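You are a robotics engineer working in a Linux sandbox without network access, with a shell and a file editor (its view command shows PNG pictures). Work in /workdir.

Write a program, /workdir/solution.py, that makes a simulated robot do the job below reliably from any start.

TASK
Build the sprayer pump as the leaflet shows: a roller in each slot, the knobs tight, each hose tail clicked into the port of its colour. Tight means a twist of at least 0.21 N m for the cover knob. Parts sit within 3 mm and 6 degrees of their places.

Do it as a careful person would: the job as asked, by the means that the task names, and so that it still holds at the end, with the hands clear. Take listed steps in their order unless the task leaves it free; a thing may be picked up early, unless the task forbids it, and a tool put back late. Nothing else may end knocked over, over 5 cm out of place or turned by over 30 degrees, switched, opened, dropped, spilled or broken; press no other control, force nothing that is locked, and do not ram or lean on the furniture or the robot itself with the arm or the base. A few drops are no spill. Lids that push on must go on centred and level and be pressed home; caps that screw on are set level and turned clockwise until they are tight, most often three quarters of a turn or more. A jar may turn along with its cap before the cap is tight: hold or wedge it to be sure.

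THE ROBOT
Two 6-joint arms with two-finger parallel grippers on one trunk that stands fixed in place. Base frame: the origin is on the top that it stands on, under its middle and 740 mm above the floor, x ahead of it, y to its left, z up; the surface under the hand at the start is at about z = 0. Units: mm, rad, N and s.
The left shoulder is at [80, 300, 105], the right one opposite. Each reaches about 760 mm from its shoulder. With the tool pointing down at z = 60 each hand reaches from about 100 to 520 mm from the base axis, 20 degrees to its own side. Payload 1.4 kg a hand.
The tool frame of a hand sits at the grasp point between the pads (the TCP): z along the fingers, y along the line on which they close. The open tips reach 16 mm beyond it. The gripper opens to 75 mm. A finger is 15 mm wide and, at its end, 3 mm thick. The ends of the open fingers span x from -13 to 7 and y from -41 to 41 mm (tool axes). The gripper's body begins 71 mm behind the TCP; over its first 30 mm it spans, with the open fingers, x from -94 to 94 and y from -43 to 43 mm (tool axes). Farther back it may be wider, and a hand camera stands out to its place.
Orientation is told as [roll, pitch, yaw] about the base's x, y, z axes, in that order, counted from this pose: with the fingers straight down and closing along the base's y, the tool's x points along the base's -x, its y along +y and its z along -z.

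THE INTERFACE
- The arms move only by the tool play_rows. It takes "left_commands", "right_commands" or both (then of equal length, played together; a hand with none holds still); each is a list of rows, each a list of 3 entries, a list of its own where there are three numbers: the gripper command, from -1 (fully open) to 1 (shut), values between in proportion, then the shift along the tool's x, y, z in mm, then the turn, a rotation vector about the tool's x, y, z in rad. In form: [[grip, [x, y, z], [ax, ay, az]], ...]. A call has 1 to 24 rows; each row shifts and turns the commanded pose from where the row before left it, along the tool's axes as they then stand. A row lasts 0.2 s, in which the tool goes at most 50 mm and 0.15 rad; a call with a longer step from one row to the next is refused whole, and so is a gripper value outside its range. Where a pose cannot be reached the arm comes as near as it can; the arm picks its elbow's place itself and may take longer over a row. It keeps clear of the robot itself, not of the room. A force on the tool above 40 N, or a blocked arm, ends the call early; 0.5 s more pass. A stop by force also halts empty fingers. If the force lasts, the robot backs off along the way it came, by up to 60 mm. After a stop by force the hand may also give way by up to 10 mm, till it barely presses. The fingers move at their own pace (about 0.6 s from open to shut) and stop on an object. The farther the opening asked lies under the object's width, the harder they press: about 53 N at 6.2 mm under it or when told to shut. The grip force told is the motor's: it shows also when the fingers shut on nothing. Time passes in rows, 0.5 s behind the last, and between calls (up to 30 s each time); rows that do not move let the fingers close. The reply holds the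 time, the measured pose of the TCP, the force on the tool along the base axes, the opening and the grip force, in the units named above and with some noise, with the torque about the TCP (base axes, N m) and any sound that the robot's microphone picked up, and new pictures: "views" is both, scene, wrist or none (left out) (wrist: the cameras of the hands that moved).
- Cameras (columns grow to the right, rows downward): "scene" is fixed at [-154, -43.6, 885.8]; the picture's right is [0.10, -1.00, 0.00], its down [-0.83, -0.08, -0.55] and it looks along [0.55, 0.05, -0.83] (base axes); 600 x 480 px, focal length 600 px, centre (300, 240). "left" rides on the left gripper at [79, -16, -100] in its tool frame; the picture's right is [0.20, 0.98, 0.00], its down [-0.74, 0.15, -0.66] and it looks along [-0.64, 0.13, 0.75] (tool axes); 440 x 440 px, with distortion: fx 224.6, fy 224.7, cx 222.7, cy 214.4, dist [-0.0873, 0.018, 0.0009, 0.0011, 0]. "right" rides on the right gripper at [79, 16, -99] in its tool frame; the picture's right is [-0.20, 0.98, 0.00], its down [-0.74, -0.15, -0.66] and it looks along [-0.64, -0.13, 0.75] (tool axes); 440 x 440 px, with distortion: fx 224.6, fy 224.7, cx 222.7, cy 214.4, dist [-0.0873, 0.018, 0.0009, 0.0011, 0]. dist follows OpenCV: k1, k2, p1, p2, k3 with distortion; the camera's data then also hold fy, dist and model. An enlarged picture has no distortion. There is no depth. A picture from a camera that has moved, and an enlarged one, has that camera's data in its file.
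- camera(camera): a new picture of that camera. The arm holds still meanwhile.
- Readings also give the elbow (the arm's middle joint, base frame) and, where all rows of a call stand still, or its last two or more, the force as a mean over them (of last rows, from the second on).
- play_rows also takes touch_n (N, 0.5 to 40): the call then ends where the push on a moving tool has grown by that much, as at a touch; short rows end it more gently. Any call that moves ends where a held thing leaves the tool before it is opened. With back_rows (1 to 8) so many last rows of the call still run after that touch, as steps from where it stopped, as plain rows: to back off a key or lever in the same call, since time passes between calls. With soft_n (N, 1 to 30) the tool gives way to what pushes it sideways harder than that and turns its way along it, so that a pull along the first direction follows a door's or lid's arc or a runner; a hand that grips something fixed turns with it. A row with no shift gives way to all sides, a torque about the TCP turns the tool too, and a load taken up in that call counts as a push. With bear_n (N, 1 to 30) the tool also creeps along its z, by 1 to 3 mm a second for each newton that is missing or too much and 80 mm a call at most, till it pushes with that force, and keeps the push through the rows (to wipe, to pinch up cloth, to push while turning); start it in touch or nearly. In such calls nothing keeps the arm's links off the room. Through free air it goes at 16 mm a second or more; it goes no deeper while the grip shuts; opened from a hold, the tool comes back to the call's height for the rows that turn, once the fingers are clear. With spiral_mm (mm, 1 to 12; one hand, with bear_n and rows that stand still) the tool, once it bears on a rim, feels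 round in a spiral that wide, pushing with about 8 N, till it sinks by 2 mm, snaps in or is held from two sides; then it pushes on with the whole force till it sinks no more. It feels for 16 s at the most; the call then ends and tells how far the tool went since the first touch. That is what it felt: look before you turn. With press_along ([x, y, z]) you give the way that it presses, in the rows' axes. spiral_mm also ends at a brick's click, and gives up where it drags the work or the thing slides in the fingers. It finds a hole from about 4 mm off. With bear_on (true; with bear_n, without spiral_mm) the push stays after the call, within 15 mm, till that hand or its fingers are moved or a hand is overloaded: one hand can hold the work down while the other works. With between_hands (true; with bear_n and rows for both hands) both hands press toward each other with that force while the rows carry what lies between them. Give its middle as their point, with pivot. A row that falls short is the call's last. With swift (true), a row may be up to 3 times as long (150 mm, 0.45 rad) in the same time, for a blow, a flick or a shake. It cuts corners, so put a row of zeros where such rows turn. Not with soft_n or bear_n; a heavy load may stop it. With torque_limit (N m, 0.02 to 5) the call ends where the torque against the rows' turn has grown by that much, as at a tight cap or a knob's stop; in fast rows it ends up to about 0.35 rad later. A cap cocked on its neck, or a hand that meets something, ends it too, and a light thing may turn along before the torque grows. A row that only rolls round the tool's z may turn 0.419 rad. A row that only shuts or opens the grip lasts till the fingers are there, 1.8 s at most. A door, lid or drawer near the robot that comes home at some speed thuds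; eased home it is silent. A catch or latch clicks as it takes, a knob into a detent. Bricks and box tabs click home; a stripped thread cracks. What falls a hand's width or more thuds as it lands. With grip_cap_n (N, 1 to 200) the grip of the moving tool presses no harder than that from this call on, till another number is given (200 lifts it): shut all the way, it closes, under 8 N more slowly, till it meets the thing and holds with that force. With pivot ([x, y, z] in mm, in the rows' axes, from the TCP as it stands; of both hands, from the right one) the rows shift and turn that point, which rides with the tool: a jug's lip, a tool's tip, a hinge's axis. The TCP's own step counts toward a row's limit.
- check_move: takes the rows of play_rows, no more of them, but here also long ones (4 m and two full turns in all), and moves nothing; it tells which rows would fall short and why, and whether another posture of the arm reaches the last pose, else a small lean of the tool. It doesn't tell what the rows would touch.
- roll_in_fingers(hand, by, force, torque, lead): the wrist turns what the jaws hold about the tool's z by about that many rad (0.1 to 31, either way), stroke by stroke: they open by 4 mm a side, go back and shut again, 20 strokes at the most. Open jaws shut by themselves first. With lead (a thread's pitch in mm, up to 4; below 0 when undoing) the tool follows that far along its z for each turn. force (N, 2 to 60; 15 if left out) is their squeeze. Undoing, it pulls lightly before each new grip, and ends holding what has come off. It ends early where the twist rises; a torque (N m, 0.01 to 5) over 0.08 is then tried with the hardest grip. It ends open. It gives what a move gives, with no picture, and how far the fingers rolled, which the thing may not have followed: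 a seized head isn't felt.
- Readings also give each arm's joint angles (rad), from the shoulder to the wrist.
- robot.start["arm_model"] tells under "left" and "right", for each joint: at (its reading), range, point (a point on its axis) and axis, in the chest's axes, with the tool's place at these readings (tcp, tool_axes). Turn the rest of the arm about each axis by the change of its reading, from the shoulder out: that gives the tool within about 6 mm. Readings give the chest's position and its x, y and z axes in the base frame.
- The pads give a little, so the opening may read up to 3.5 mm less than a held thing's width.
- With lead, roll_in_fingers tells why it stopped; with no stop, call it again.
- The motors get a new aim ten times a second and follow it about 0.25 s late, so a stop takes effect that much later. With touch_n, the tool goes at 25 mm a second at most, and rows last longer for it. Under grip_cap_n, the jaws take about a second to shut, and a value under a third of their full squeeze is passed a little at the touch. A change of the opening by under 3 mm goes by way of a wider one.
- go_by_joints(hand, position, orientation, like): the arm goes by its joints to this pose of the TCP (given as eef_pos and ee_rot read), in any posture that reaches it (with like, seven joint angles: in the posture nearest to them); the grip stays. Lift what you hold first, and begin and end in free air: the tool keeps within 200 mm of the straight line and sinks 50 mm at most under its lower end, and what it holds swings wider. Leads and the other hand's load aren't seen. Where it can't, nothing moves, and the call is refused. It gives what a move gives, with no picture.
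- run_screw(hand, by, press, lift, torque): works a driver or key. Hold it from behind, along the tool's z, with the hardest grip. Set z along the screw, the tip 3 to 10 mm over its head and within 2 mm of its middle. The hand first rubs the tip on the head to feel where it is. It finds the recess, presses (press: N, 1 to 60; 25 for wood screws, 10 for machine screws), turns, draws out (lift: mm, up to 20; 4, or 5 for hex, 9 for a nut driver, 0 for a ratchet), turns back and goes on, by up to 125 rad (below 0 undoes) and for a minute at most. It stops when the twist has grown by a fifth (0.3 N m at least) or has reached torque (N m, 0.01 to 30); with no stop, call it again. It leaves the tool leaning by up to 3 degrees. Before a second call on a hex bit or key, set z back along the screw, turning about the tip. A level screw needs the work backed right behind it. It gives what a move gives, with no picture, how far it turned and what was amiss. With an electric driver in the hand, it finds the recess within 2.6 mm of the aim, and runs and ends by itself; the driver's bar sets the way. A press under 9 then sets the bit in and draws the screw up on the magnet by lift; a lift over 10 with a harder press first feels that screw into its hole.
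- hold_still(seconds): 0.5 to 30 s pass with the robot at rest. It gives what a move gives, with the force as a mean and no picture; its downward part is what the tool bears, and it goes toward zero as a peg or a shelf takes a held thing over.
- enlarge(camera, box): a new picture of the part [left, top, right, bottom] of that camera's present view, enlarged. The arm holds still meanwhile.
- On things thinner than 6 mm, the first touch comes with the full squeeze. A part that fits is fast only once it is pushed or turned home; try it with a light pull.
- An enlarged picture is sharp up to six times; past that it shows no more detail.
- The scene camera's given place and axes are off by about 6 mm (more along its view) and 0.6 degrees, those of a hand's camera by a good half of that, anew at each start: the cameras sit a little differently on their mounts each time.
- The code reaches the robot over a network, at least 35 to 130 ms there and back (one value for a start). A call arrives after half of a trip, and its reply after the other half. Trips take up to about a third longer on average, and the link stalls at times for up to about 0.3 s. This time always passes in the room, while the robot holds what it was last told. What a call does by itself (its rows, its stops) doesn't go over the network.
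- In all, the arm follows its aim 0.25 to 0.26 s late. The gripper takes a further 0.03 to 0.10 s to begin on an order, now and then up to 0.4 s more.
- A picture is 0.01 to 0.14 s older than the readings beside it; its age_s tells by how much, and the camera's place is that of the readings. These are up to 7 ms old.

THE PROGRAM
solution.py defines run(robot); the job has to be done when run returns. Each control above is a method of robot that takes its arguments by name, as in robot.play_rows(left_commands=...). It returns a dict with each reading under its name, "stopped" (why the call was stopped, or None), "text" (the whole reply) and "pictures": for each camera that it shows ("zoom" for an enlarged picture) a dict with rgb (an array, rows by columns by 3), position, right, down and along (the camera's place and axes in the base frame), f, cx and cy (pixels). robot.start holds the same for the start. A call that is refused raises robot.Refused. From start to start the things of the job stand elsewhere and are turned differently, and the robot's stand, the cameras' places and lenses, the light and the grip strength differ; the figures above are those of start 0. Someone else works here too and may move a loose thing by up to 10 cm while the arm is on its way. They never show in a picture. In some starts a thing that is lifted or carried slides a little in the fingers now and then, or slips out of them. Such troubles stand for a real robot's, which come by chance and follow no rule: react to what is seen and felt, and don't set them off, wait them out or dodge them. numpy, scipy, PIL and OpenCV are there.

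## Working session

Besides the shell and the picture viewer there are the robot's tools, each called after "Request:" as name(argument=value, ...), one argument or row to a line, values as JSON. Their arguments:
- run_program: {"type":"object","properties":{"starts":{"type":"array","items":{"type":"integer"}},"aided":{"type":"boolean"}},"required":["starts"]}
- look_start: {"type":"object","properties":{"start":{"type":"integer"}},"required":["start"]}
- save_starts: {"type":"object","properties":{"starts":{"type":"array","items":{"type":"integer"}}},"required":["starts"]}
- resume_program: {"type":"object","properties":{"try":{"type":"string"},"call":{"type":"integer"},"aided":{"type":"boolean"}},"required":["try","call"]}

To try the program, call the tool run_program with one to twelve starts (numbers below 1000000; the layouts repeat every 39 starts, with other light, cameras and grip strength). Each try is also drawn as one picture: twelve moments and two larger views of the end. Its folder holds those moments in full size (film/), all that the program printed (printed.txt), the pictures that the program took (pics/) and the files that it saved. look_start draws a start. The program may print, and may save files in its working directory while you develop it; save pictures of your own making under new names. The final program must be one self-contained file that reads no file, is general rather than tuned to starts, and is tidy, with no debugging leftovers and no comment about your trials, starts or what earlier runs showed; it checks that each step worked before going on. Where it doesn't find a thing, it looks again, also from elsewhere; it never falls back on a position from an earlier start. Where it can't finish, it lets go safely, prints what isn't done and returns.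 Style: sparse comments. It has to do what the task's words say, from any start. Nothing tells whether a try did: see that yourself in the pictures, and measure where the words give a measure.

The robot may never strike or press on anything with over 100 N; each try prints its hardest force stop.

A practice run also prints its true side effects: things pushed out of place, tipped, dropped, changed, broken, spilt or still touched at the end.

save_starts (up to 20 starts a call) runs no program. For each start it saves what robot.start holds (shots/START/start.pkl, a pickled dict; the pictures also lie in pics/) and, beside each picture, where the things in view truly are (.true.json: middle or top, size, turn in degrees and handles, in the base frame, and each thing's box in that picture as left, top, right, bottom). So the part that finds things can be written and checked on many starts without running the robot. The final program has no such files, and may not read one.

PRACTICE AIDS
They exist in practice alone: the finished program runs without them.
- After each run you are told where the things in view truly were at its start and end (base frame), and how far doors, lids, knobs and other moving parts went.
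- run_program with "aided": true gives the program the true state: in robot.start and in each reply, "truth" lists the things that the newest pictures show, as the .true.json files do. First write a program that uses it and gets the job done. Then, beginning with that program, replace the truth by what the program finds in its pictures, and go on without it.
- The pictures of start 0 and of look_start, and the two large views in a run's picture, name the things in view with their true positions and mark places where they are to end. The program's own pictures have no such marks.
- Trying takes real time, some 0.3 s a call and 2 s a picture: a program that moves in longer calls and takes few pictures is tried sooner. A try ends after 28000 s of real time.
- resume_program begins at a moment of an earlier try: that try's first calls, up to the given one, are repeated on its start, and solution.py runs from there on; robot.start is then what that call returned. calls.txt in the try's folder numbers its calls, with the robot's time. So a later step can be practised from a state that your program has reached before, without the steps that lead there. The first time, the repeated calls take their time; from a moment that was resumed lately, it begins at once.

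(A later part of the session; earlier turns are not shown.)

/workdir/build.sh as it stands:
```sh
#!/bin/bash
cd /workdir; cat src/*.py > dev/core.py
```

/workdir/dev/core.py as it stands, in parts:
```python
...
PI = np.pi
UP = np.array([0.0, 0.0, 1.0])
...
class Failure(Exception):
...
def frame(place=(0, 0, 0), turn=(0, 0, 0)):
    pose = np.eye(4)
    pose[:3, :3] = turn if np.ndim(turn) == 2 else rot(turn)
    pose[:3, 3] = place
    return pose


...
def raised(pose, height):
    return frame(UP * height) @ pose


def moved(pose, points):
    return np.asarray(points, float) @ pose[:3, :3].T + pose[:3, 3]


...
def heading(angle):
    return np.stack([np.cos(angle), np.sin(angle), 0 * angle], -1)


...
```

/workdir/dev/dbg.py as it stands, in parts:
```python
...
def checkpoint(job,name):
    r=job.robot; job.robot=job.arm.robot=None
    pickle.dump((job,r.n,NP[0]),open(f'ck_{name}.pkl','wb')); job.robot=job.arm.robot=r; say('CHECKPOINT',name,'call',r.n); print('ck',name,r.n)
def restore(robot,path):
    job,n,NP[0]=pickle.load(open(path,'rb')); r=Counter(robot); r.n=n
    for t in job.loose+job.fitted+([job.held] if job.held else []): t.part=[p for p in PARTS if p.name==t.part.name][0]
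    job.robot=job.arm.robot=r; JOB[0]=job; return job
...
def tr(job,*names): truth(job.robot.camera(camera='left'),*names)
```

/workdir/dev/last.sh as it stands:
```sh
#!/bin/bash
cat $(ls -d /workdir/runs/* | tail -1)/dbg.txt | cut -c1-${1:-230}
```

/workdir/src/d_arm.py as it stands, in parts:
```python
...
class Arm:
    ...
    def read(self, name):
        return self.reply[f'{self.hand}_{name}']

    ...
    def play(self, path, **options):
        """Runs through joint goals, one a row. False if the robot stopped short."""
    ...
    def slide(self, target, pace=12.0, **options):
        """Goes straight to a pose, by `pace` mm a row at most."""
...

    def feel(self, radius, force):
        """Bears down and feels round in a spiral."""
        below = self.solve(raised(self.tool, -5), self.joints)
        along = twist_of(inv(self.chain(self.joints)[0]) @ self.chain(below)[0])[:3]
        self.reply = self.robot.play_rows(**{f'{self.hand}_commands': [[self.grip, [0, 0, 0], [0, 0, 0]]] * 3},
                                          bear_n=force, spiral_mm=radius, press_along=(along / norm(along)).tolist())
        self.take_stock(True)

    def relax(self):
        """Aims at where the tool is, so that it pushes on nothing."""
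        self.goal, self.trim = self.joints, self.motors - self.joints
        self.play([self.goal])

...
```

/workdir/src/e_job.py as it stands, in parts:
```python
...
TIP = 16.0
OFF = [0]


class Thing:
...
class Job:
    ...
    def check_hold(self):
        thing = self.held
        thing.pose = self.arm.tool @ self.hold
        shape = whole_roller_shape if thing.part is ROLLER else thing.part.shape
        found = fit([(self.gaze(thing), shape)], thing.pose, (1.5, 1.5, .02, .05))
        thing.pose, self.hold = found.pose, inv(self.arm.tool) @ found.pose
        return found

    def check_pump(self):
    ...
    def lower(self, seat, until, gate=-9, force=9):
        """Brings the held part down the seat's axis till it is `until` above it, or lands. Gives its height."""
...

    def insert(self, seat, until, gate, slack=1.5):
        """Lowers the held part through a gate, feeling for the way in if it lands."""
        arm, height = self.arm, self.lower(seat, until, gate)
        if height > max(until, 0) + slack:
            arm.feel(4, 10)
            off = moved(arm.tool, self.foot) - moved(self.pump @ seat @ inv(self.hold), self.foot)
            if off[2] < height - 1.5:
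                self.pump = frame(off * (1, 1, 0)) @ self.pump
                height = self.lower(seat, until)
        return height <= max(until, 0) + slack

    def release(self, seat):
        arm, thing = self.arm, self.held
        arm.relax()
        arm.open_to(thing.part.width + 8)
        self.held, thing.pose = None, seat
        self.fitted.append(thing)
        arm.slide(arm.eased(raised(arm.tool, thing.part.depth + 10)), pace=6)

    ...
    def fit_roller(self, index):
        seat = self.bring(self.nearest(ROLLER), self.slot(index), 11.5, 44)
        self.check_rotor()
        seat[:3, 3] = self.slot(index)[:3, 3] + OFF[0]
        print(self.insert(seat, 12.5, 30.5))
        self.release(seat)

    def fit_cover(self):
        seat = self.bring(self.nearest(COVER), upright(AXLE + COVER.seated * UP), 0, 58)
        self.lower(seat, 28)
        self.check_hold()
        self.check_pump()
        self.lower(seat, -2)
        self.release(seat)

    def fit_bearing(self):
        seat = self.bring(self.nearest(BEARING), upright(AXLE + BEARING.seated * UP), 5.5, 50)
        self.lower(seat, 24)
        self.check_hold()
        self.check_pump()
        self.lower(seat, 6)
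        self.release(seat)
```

```bash
cd /workdir && dev/last.sh 400 | grep -v " tip " | cut -c1-330
```

```text
PLAN roller (-217.08 -32.79 45.00 yaw -0.0 lean 0.00 0.00) -> (-12.28 15.86 77.10 yaw -30.0 lean 0.00 0.00) tilt 0.12 swing 0.05 0.02 room 2.2 cpu 2.7
  fit v64 roller (-214.29 -34.24 47.48 yaw -0.0 lean -0.28 0.06) d [1.92 -0.57 2.48 | -0.06 -0.28 0.00] share 1.00 n 38
  fit v65 roller (-215.02 -34.78 47.53 yaw 0.0 lean -0.34 0.05) d [-0.03 0.15 0.05 | -0.05 -0.34 0.00] share 0.97 n 37
  fit v66 roller (-215.68 -34.63 47.62 yaw 0.0 lean -0.34 0.08) d [0.02 0.15 0.09 | -0.08 -0.34 0.01] share 1.00 n 38
 277  323.4 n3  foot -218.3 -30.4  37.6 lag  -2.2   3.6  -1.0 |   1.0   0.8  -0.1 F   2.4  -4.1  -3.0 Tz -0.06 s0 0.2 w 14.3 52.6  
  fit v67 whole_roller (-217.44 -31.98 68.60 yaw -0.0 lean 1.16 -1.44) d [0.43 -1.07 0.05 | 0.43 0.42 -0.00] share 0.91 n 43
  hold (tool frame) top [-0.22  0.    7.64] foot [ 3.26  0.09 38.45] vs plan [0.47 -0.62 -0.68 | 0.24 0.40 -0.17]
 279  327.9 n18 foot -14.2  16.5  89.7 lag  -0.3   0.3   1.2 |   0.4   0.3   0.7 F  -0.6   2.0   1.5 Tz 0.08 s0 1.0 w 14.3 52.8  
 280  328.8 n2  foot -12.7  13.5  79.8 lag   1.2  -1.5   1.4 |   0.4   0.4   0.5 F  -0.3  -0.9   1.4 Tz 0.06 s0 1.0 w 14.3 53.5  
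  fit v68 whole_roller (-12.66 13.74 110.31 yaw -29.3 lean 0.20 -0.02) d [-0.27 0.16 -0.53 | 0.00 -0.10 0.00] share 1.00 n 28
  hold (tool frame) top [-0.48  0.13  8.13] foot [ 3.06  0.21 38.93] vs plan [0.18 -0.45 -1.13 | 0.17 0.32 -0.22]
  fit v69 pump (-0.02 0.47 0.37 yaw -0.0 lean 0.07 -0.06) d [1.15 1.70 0.43 | 0.37 0.16 -0.23] share 0.75 n 198
  fit v70 seated_rotor (-0.39 -4.65 117.12 yaw 0.3 lean 0.09 -0.11) d [-0.51 0.01 0.26 | 0.05 0.02 -0.10] share 0.85 n 71
 284  329.9 n1  foot -12.5  19.2  75.7 lag   0.3   0.4  -0.0 |  -0.0   0.1   0.5 F   0.1 -10.1  -4.4 Tz 0.00 s0 1.0 w 14.3 53.2  
 285  330.6 n1  foot -12.5  17.8  74.4 lag   0.3  -0.8   1.2 |  -0.4   0.1   0.6 F   0.1   2.3   3.1 Tz 0.04 s0 1.0 w 14.3 53.1  
 286  331.5 n1  foot -12.4  16.4  70.4 lag   0.4  -1.9  -1.0 |  -0.8   0.1   0.6 F  -1.4   7.8   2.9 Tz 0.05 s0 1.0 w 14.3 52.7  
 287  332.2 n1  foot -12.5  18.9  69.4 lag   0.4   0.3  -2.0 |  -0.3   0.2   0.6 F   0.2  -3.4  -3.3 Tz 0.03 s0 1.0 w 14.3 53.0  
 288  332.9 n1  foot -12.8  17.9  67.9 lag   0.0  -0.6  -1.0 |  -0.4   0.1   0.6 F  -0.1   9.4   3.1 Tz 0.04 s0 1.0 w 14.3 53.2  
 289  333.7 n1  foot -12.6  18.4  67.5 lag   0.3  -0.1  -1.4 |  -0.4   0.1   0.6 F   0.0  -3.7  -3.1 Tz 0.09 s0 0.2 w 14.3 52.5  
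 290  334.4 n1  foot -12.9  18.6  66.9 lag  -0.0   0.0   0.5 |  -0.4   0.1   0.6 F  -0.4   9.9   5.8 Tz 0.08 s0 0.2 w 14.3 52.7  
 291  335.2 n1  foot -12.6  18.6  66.5 lag   0.2   0.1   1.2 |  -0.4   0.1   0.5 F  -1.1   7.2   5.9 Tz 0.06 s0 0.2 w 14.3 52.8  
 292  335.9 n1  foot -12.9  18.4  66.2 lag  -0.1  -0.0   2.0 |  -0.5   0.1   0.5 F  -0.5   4.2   7.1 Tz 0.01 s0 0.2 w 14.3 53.3  
 293  336.7 n1  foot -12.7  18.6  66.1 lag   0.2   0.1   2.8 |  -0.4   0.1   0.5 F   0.4  -6.7   0.7 Tz 0.01 s0 0.2 w 14.3 52.8  
 294  337.4 n1  foot -12.6  18.5  65.0 lag   0.2  -0.2   4.2 |  -0.3   0.2   0.5 F  -0.4   7.5  11.2 Tz 0.05 s0 -0.6 w 14.3 53.2  
 295  338.2 n1  foot -12.7  18.5  64.9 lag   0.1  -0.2   3.9 |  -0.1   0.2   0.4 F  -1.1   5.8  11.5 Tz 0.10 s0 -0.6 w 14.3 53.0  
 296  338.9 n1  foot -12.3  18.6  65.0 lag   0.6  -0.2   3.7 |  -0.1   0.2   0.5 F  -1.4   6.0  13.3 Tz 0.08 s0 0.2 w 14.3 52.9  
 297  339.7 n1  foot -12.9  18.6  65.1 lag  -0.1  -0.2   3.0 |  -0.1   0.2   0.5 F   0.7  -3.0   8.4 Tz 0.03 s0 0.2 w 14.2 52.9  
 298  340.5 n1  foot -12.6  18.7  65.0 lag   0.3  -0.1   3.4 |  -0.1   0.2   0.5 F   1.3  -9.4   3.5 Tz 0.08 s0 0.2 w 14.2 53.1  
 299  341.2 n1  foot -12.6  18.7  64.9 lag   0.2  -0.0   5.0 |  -0.1   0.2   0.5 F   1.3  -8.2   4.0 Tz 0.05 s0 0.2 w 14.2 53.2  
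 300  342.0 n1  foot -12.4  18.7  64.6 lag   0.5  -0.1   6.4 |  -0.1   0.2   0.5 F  -0.3   5.2  14.6 Tz 0.02 s0 0.2 w 14.2 53.1  
 301  358.7 feel [-11.1   19.83  64.95] F [-1.69  4.32 14.57] 14.2 None the left tool went since the first touch: [0.5, -0.8, 0.0]
 302  359.5 n1  foot -11.0  19.9  65.0 lag   0.1   0.1  -0.0 |  -0.0   0.0   0.0 F  -1.8   5.3  14.9 Tz -0.06 s0 1.0 w 14.2 52.8  
 303  361.6 n3  foot -11.7  20.1  66.5 lag  -0.5   0.1   1.5 |   0.2   0.2  -0.1 F   0.2  -0.5  -0.6 Tz 0.01 s0 0.2 w 24.5 0.1  
CHECKPOINT roller2 call 304
   T rotor [-0.7 -5.8 70. ] yaw 0.0 tilt 0 [24.0, 116.0]
   T roller [-17.7  22.5  50. ] yaw -44.0 tilt 0 [34.0, 65.0]
   T roller [-24.7  -5.8  50. ] yaw 38.0 tilt 0 [34.0, 65.0]
   T roller [24.7 -5.8 50. ] yaw 262.0 tilt 0 [34.0, 65.0]
   T roller [ 12.7 -27.7  50. ] yaw 218.0 tilt 0 [34.0, 65.0]
   T roller [-13.4 -27.   50. ] yaw 79.0 tilt 0 [34.0, 65.0]
PLAN roller (-268.18 -32.18 45.00 yaw -4.6 lean 0.00 0.00) -> (11.46 16.04 77.10 yaw -75.0 lean 0.00 0.00) tilt 0.24 swing 0.01 -0.58 room 1.6 cpu 2.4
  fit v71 roller (-265.03 -34.71 47.30 yaw -4.6 lean -0.33 0.17) d [2.33 -0.60 2.30 | -0.14 -0.35 -0.00] share 1.00 n 37
  fit v72 roller (-265.05 -34.75 48.50 yaw -4.6 lean -0.15 -0.04) d [1.07 -0.65 1.20 | 0.05 -0.14 -0.01] share 1.00 n 37
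  fit v73 roller (-264.47 -34.81 47.29 yaw -4.6 lean 0.12 -0.25) d [-1.22 0.88 -1.21 | 0.24 0.14 0.03] share 1.00 n 37
 328  386.1 n3  foot -265.7 -35.9  37.4 lag  -1.0  -1.4  -2.1 |   0.4   0.3   0.1 F  -0.6   1.7  -3.5 Tz 0.01 s0 -1.0 w 14.5 53.0  
  fit v74 whole_roller (-265.54 -35.94 68.11 yaw -4.3 lean 1.02 -1.00) d [-0.07 0.21 -0.26 | 0.52 0.74 -0.00] share 0.96 n 44
  hold (tool frame) top [-2.95 -0.04  8.58] foot [ 4.03  0.29 38.78] vs plan [-0.75 0.81 -1.09 | 0.09 0.95 -0.40]
 331  392.6 n26 foot  12.7  19.5  85.7 lag   1.4   2.5  -3.3 |   0.6   0.1   1.0 F  -0.4  -0.6   2.4 Tz 0.02 s0 1.0 w 14.5 52.9  
 332  393.3 n1  foot  12.6  22.6  86.8 lag   1.2   5.4  -2.3 |   1.1   0.1   0.6 F   0.7  -9.7  -3.6 Tz 0.09 s0 0.2 w 14.5 53.1  
 333  394.1 n1  foot  12.8  17.2  85.4 lag   1.4   0.5  -3.6 |   0.4   0.1   0.5 F  -0.0   8.5   2.4 Tz 0.06 s0 -1.0 w 14.5 53.5  
 334  394.8 n1  foot  12.4  17.4  87.7 lag   0.9   0.4  -1.3 |   0.8   0.0   0.4 F  -0.1   9.2   2.1 Tz 0.07 s0 -1.0 w 14.5 53.0  
 335  396.0 n3  foot  11.9  13.0  77.9 lag   0.5  -3.4  -1.1 |  -0.2   0.0   0.5 F   0.3   8.5   2.7 Tz 0.06 s0 -1.0 w 14.5 53.2  
  fit v75 whole_roller (12.13 13.37 108.76 yaw -74.6 lean -0.36 0.03) d [-0.27 0.25 -0.12 | 0.49 -0.01 -0.00] share 0.96 n 23
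  hold (tool frame) top [-2.91  0.02  8.71] foot [ 3.95  0.14 38.94] vs plan [-0.78 0.76 -1.23 | 0.52 0.85 -0.42]
  fit v76 pump (-0.16 0.18 0.67 yaw 0.0 lean -0.13 -0.02) d [-0.14 -0.29 0.30 | -0.04 -0.20 0.07] share 0.73 n 192
  fit v77 seated_rotor (-0.91 -5.08 117.39 yaw 0.6 lean -0.21 -0.09) d [-0.49 -0.22 0.22 | 0.07 -0.08 0.15] share 0.72 n 76
 339  397.1 n1  foot   9.3  12.1  74.8 lag   0.1  -1.9  -1.8 |  -0.1  -0.2   0.5 F  -0.7  10.2   3.1 Tz 0.07 s0 -1.0 w 14.5 53.3  
 340  397.9 n1  foot   8.9  13.8  75.3 lag  -0.3  -0.5   0.8 |   0.4  -0.1   0.4 F   1.0  -2.0  -1.3 Tz 0.07 s0 -1.0 w 14.5 53.1  
 341  398.6 n1  foot   8.6  15.0  73.0 lag  -0.6   0.6   1.0 |   0.5  -0.1   0.6 F   1.0   1.7   2.6 Tz 0.07 s0 -0.2 w 14.5 53.2  
 342  399.4 n1  foot   8.8  14.2  69.8 lag  -0.4  -0.0   0.1 |   0.4  -0.1   0.5 F  -0.2   4.9   2.9 Tz 0.05 s0 -0.2 w 14.5 52.8  
 343  400.1 n1  foot   9.0  14.3  67.8 lag  -0.2   0.0   0.3 |   0.4  -0.1   0.4 F  -0.9   6.5   2.2 Tz 0.07 s0 -0.2 w 14.5 53.2  
 344  400.9 n1  foot  10.1  14.9  65.1 lag   0.7   0.6  -0.0 |   0.4  -0.4   0.4 F   0.6   6.9   2.6 Tz 0.07 s0 -0.2 w 14.5 52.8  
 345  401.6 n1  foot   9.8  14.8  62.0 lag   0.4   0.4  -0.9 |   0.5  -0.4   0.4 F  -0.5  10.0   2.4 Tz 0.04 s0 -1.0 w 14.5 52.9  
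 346  402.4 n1  foot  10.4  14.9  59.3 lag   0.9   0.4  -1.3 |   0.6  -0.5   0.4 F  -0.2  10.5   1.8 Tz 0.05 s0 -1.0 w 14.5 52.7  
 347  403.1 n1  foot   9.7  14.7  57.7 lag   0.2   0.2  -0.4 |   0.7  -0.6   0.5 F   1.1   9.7   3.4 Tz 0.08 s0 -1.0 w 14.5 53.2  
 348  403.9 n1  foot   9.6  14.9  55.8 lag   0.1   0.4  -0.2 |   0.7  -0.6   0.5 F   1.0   8.4   3.0 Tz 0.07 s0 -1.0 w 14.5 53.3  
 349  404.7 n1  foot   9.7  15.0  53.8 lag   0.1   0.4  -0.1 |   0.9  -0.7   0.4 F   0.9   4.5  -0.4 Tz 0.05 s0 -1.0 w 14.5 53.3  
 350  405.5 n1  foot   9.4  14.9  51.6 lag  -0.2   0.2   0.2 |   0.9  -0.7   0.5 F  -0.1   5.8   2.2 Tz 0.02 s0 -1.0 w 14.5 53.0  
 351  406.2 n1  foot   9.5  15.0  49.4 lag  -0.1   0.3   0.4 |   0.9  -0.7   0.5 F   1.3   6.3   2.7 Tz 0.02 s0 -1.0 w 14.5 52.9  
 352  407.0 n1  foot   9.2  15.0  47.3 lag  -0.4   0.3   0.6 |   0.9  -0.7   0.5 F   1.0   6.7   1.9 Tz 0.03 s0 -1.0 w 14.5 52.8  
 353  407.7 n1  foot  10.7  16.8  43.1 lag   1.3   1.8  -4.2 |   0.0  -0.3   0.2 F  -0.1  -5.9   0.9 Tz -0.05 s0 1.0 w 14.5 53.2  
 354  409.3 n3  foot  11.2  16.3  43.4 lag   1.7   1.3  -3.9 |   0.0  -0.5   0.3 F   0.3  -0.1  -0.4 Tz -0.03 s0 1.0 w 24.2 0.0  
CHECKPOINT roller1 call 355
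   T rotor [-0.7 -5.8 70. ] yaw 1.0 tilt 0 [24.0, 116.0]
   T roller [11.3 16.1 50. ] yaw 291.0 tilt 0 [34.0, 65.0]
   T roller [-17.7  22.5  50. ] yaw -44.0 tilt 0 [34.0, 65.0]
   T roller [-24.7  -5.8  50. ] yaw 38.0 tilt 0 [34.0, 65.0]
   T roller [24.7 -5.8 50. ] yaw 262.0 tilt 0 [34.0, 65.0]
   T roller [ 12.7 -27.7  50. ] yaw 218.0 tilt 0 [34.0, 65.0]
   T roller [-13.4 -27.   50. ] yaw 79.0 tilt 0 [34.0, 65.0]
```

```bash
cd /workdir && python3 - <<'E'
p='src/d_arm.py'; s=open(p).read()
a=s.index('    def feel('); b=s.index('    def relax(')
s=s[:a]+s[b:]
s=s.replace('''        self.goal, self.trim = self.joints, self.motors - self.joints
        self.play([self.goal])''','''        self.play([self.joints])''')
open(p,'w').write(s)
p='dev/dbg.py'; s=open(p).read()
a=s.index('_feel='); b=s.index('_look=')
s=s[:a]+s[b:]
open(p,'w').write(s)
p='src/e_job.py'; s=open(p).read()
a=s.index('    def insert('); b=s.index('    def release(')
s=s[:a]+'''    def insert(self, seat, until, gate, slack=1.5):
        """Lowers the held part through a gate. Where it lands, lifts it, looks again and tries close by."""
        arm = self.arm
        for ahead, aside in PROBES:
            sight = moved(arm.tool, self.foot) - moved(arm.tool, arm.mount[:3, 3])
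            bearing = np.arctan2(sight[1], sight[0])
            aim = frame(ahead * heading(bearing) + aside * heading(bearing + PI / 2)) @ seat
            height = self.lower(aim, until, gate)
            if height < max(until, 0) + slack:
                return aim
            arm.slide(raised(self.pump @ seat, max(height, gate) + 12) @ inv(self.hold), pace=5)
            arm.slide(raised(self.pump @ seat, max(height, gate) + 9) @ inv(self.hold))
            self.check_hold()
            self.check_pump()
        raise Failure(f'the {self.held.part.name} would not go in')

'''+s[b:]
s=s.replace("print(self.insert(seat, 12.5, 30.5))","self.insert(seat, 12.5, 30.5)")
s=s.replace("OFF = [0]\n","OFF = [0]\nPROBES = ((0, 0), (0, 0), (-1.6, 0), (1.6, 0), (0, 1.6), (0, -1.6), (-2.8, 1), (-2.8, -1), (2.8, 1), (2.8, -1))\n")
s=s.replace('''        self.lower(seat, 28)
        self.check_hold()
        self.check_pump()
        self.lower(seat, -2)
''','''        self.insert(seat, 31, 50)
        self.check_hold()
        self.check_pump()
        self.insert(seat, -2, 18.7)
''').replace("COVER.seated * UP), 0, 58)","COVER.seated * UP), 0, 62)")
s=s.replace('''        self.lower(seat, 24)
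        self.check_hold()
        self.check_pump()
        self.lower(seat, 6)
''','''        self.insert(seat, 27, 42)
        self.check_hold()
        self.check_pump()
        self.insert(seat, 6, 15)
''').replace("5.5, 50)","5.5, 54)")
open(p,'w').write(s)
E
./build.sh
cat > solution.py <<'E'
import sys; sys.path.insert(0,'/workdir/dev')
from dbg import *
def run(robot):
    job=restore(robot,'/workdir/runs/018_start0/ck_roller0.pkl'); arm=job.arm
    OFF[0]=np.array([0,2.5,0])
    job.fit_roller(2); checkpoint(job,'roller2')
    OFF[0]=0
    job.fit_roller(1); tr(job,'rotor','roller'); checkpoint(job,'rollers')
    job.fit_cover(); tr(job,'cover'); checkpoint(job,'cover')
    job.fit_bearing(); tr(job,'bearing'); checkpoint(job,'bearing')
E
```

```text
(no output)
```

Request:
resume_program(
  try="018_start0",
  call=262,
  aided=true,
)

```text
start 0: the program ran to its end; ended at 505 s after 223 calls; force stops 0; side effects: none; picture: runs/020_start0/film.png
truly, at the start (base frame, mm): rotor middle [537.0, 134.0, 60.0], turned -135.0 degrees; roller middle [527.0, 258.0, 30.0], turned -135.0 degrees; roller middle [491.0, 223.0, 30.0], turned -135.0 degrees; roller middle [456.0, 187.0, 30.0], turned -135.0 degrees; roller middle [490.0, 295.0, 30.0], turned -135.0 degrees; roller middle [455.0, 260.0, 30.0], turned -135.0 degrees; roller middle [419.0, 224.0, 30.0], turned -135.0 degrees; pump cover middle [261.0, -140.0, 39.0], turned -135.0 degrees; bearing middle [329.0, 166.0, 24.0], turned -135.0 degrees; cover knob middle [202.0, -4.0, 26.0], turned -135.0 degrees; cover knob middle [158.0, -47.0, 26.0], turned -135.0 degrees; cover knob middle [114.0, -91.0, 26.0], turned -135.0 degrees; green hose tail middle [279.0,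 117.0, 43.0], turned -135.0 degrees; red hose tail middle [237.0, 74.0, 43.0], turned -135.0 degrees; lid middle [315.0, -428.0, 173.0], turned -135.0 degrees; spray can middle [315.0, -428.0, 89.0], turned -135.0 degrees
truly, at the end (base frame, mm): rotor middle [361.0, 49.0, 70.0], turned -136.0 degrees; pump cover middle [370.0, 39.0, 79.0], turned -135.0 degrees; bearing middle [361.0, 49.0, 86.0], turned -143.0 degrees; cover knob middle [202.0, -4.0, 26.0], turned -135.0 degrees; cover knob middle [158.0, -47.0, 26.0], turned -135.0 degrees; cover knob middle [114.0, -91.0, 26.0], turned -135.0 degrees; green hose tail middle [279.0, 117.0, 43.0], turned -135.0 degrees; red hose tail middle [237.0, 74.0, 43.0], turned -135.0 degrees; pump body middle [370.0, 40.0, 49.0], turned -135.0 degrees; sprayer pump board middle [357.0, 53.0, 15.0], turned -135.0 degrees; lid middle [315.0, -428.0, 173.0], turned -135.0 degrees; spray can middle [315.0, -428.0, 89.0], turned -135.0 degrees; pump leaflet middle [557.0, -124.0, 133.0], turned -133.0 degrees; ear defenders middle [159.0, -499.0, 41.0], turned -155.0 degrees
ck roller2 317
ck rollers 368
ck cover 427
ck bearing 485
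```

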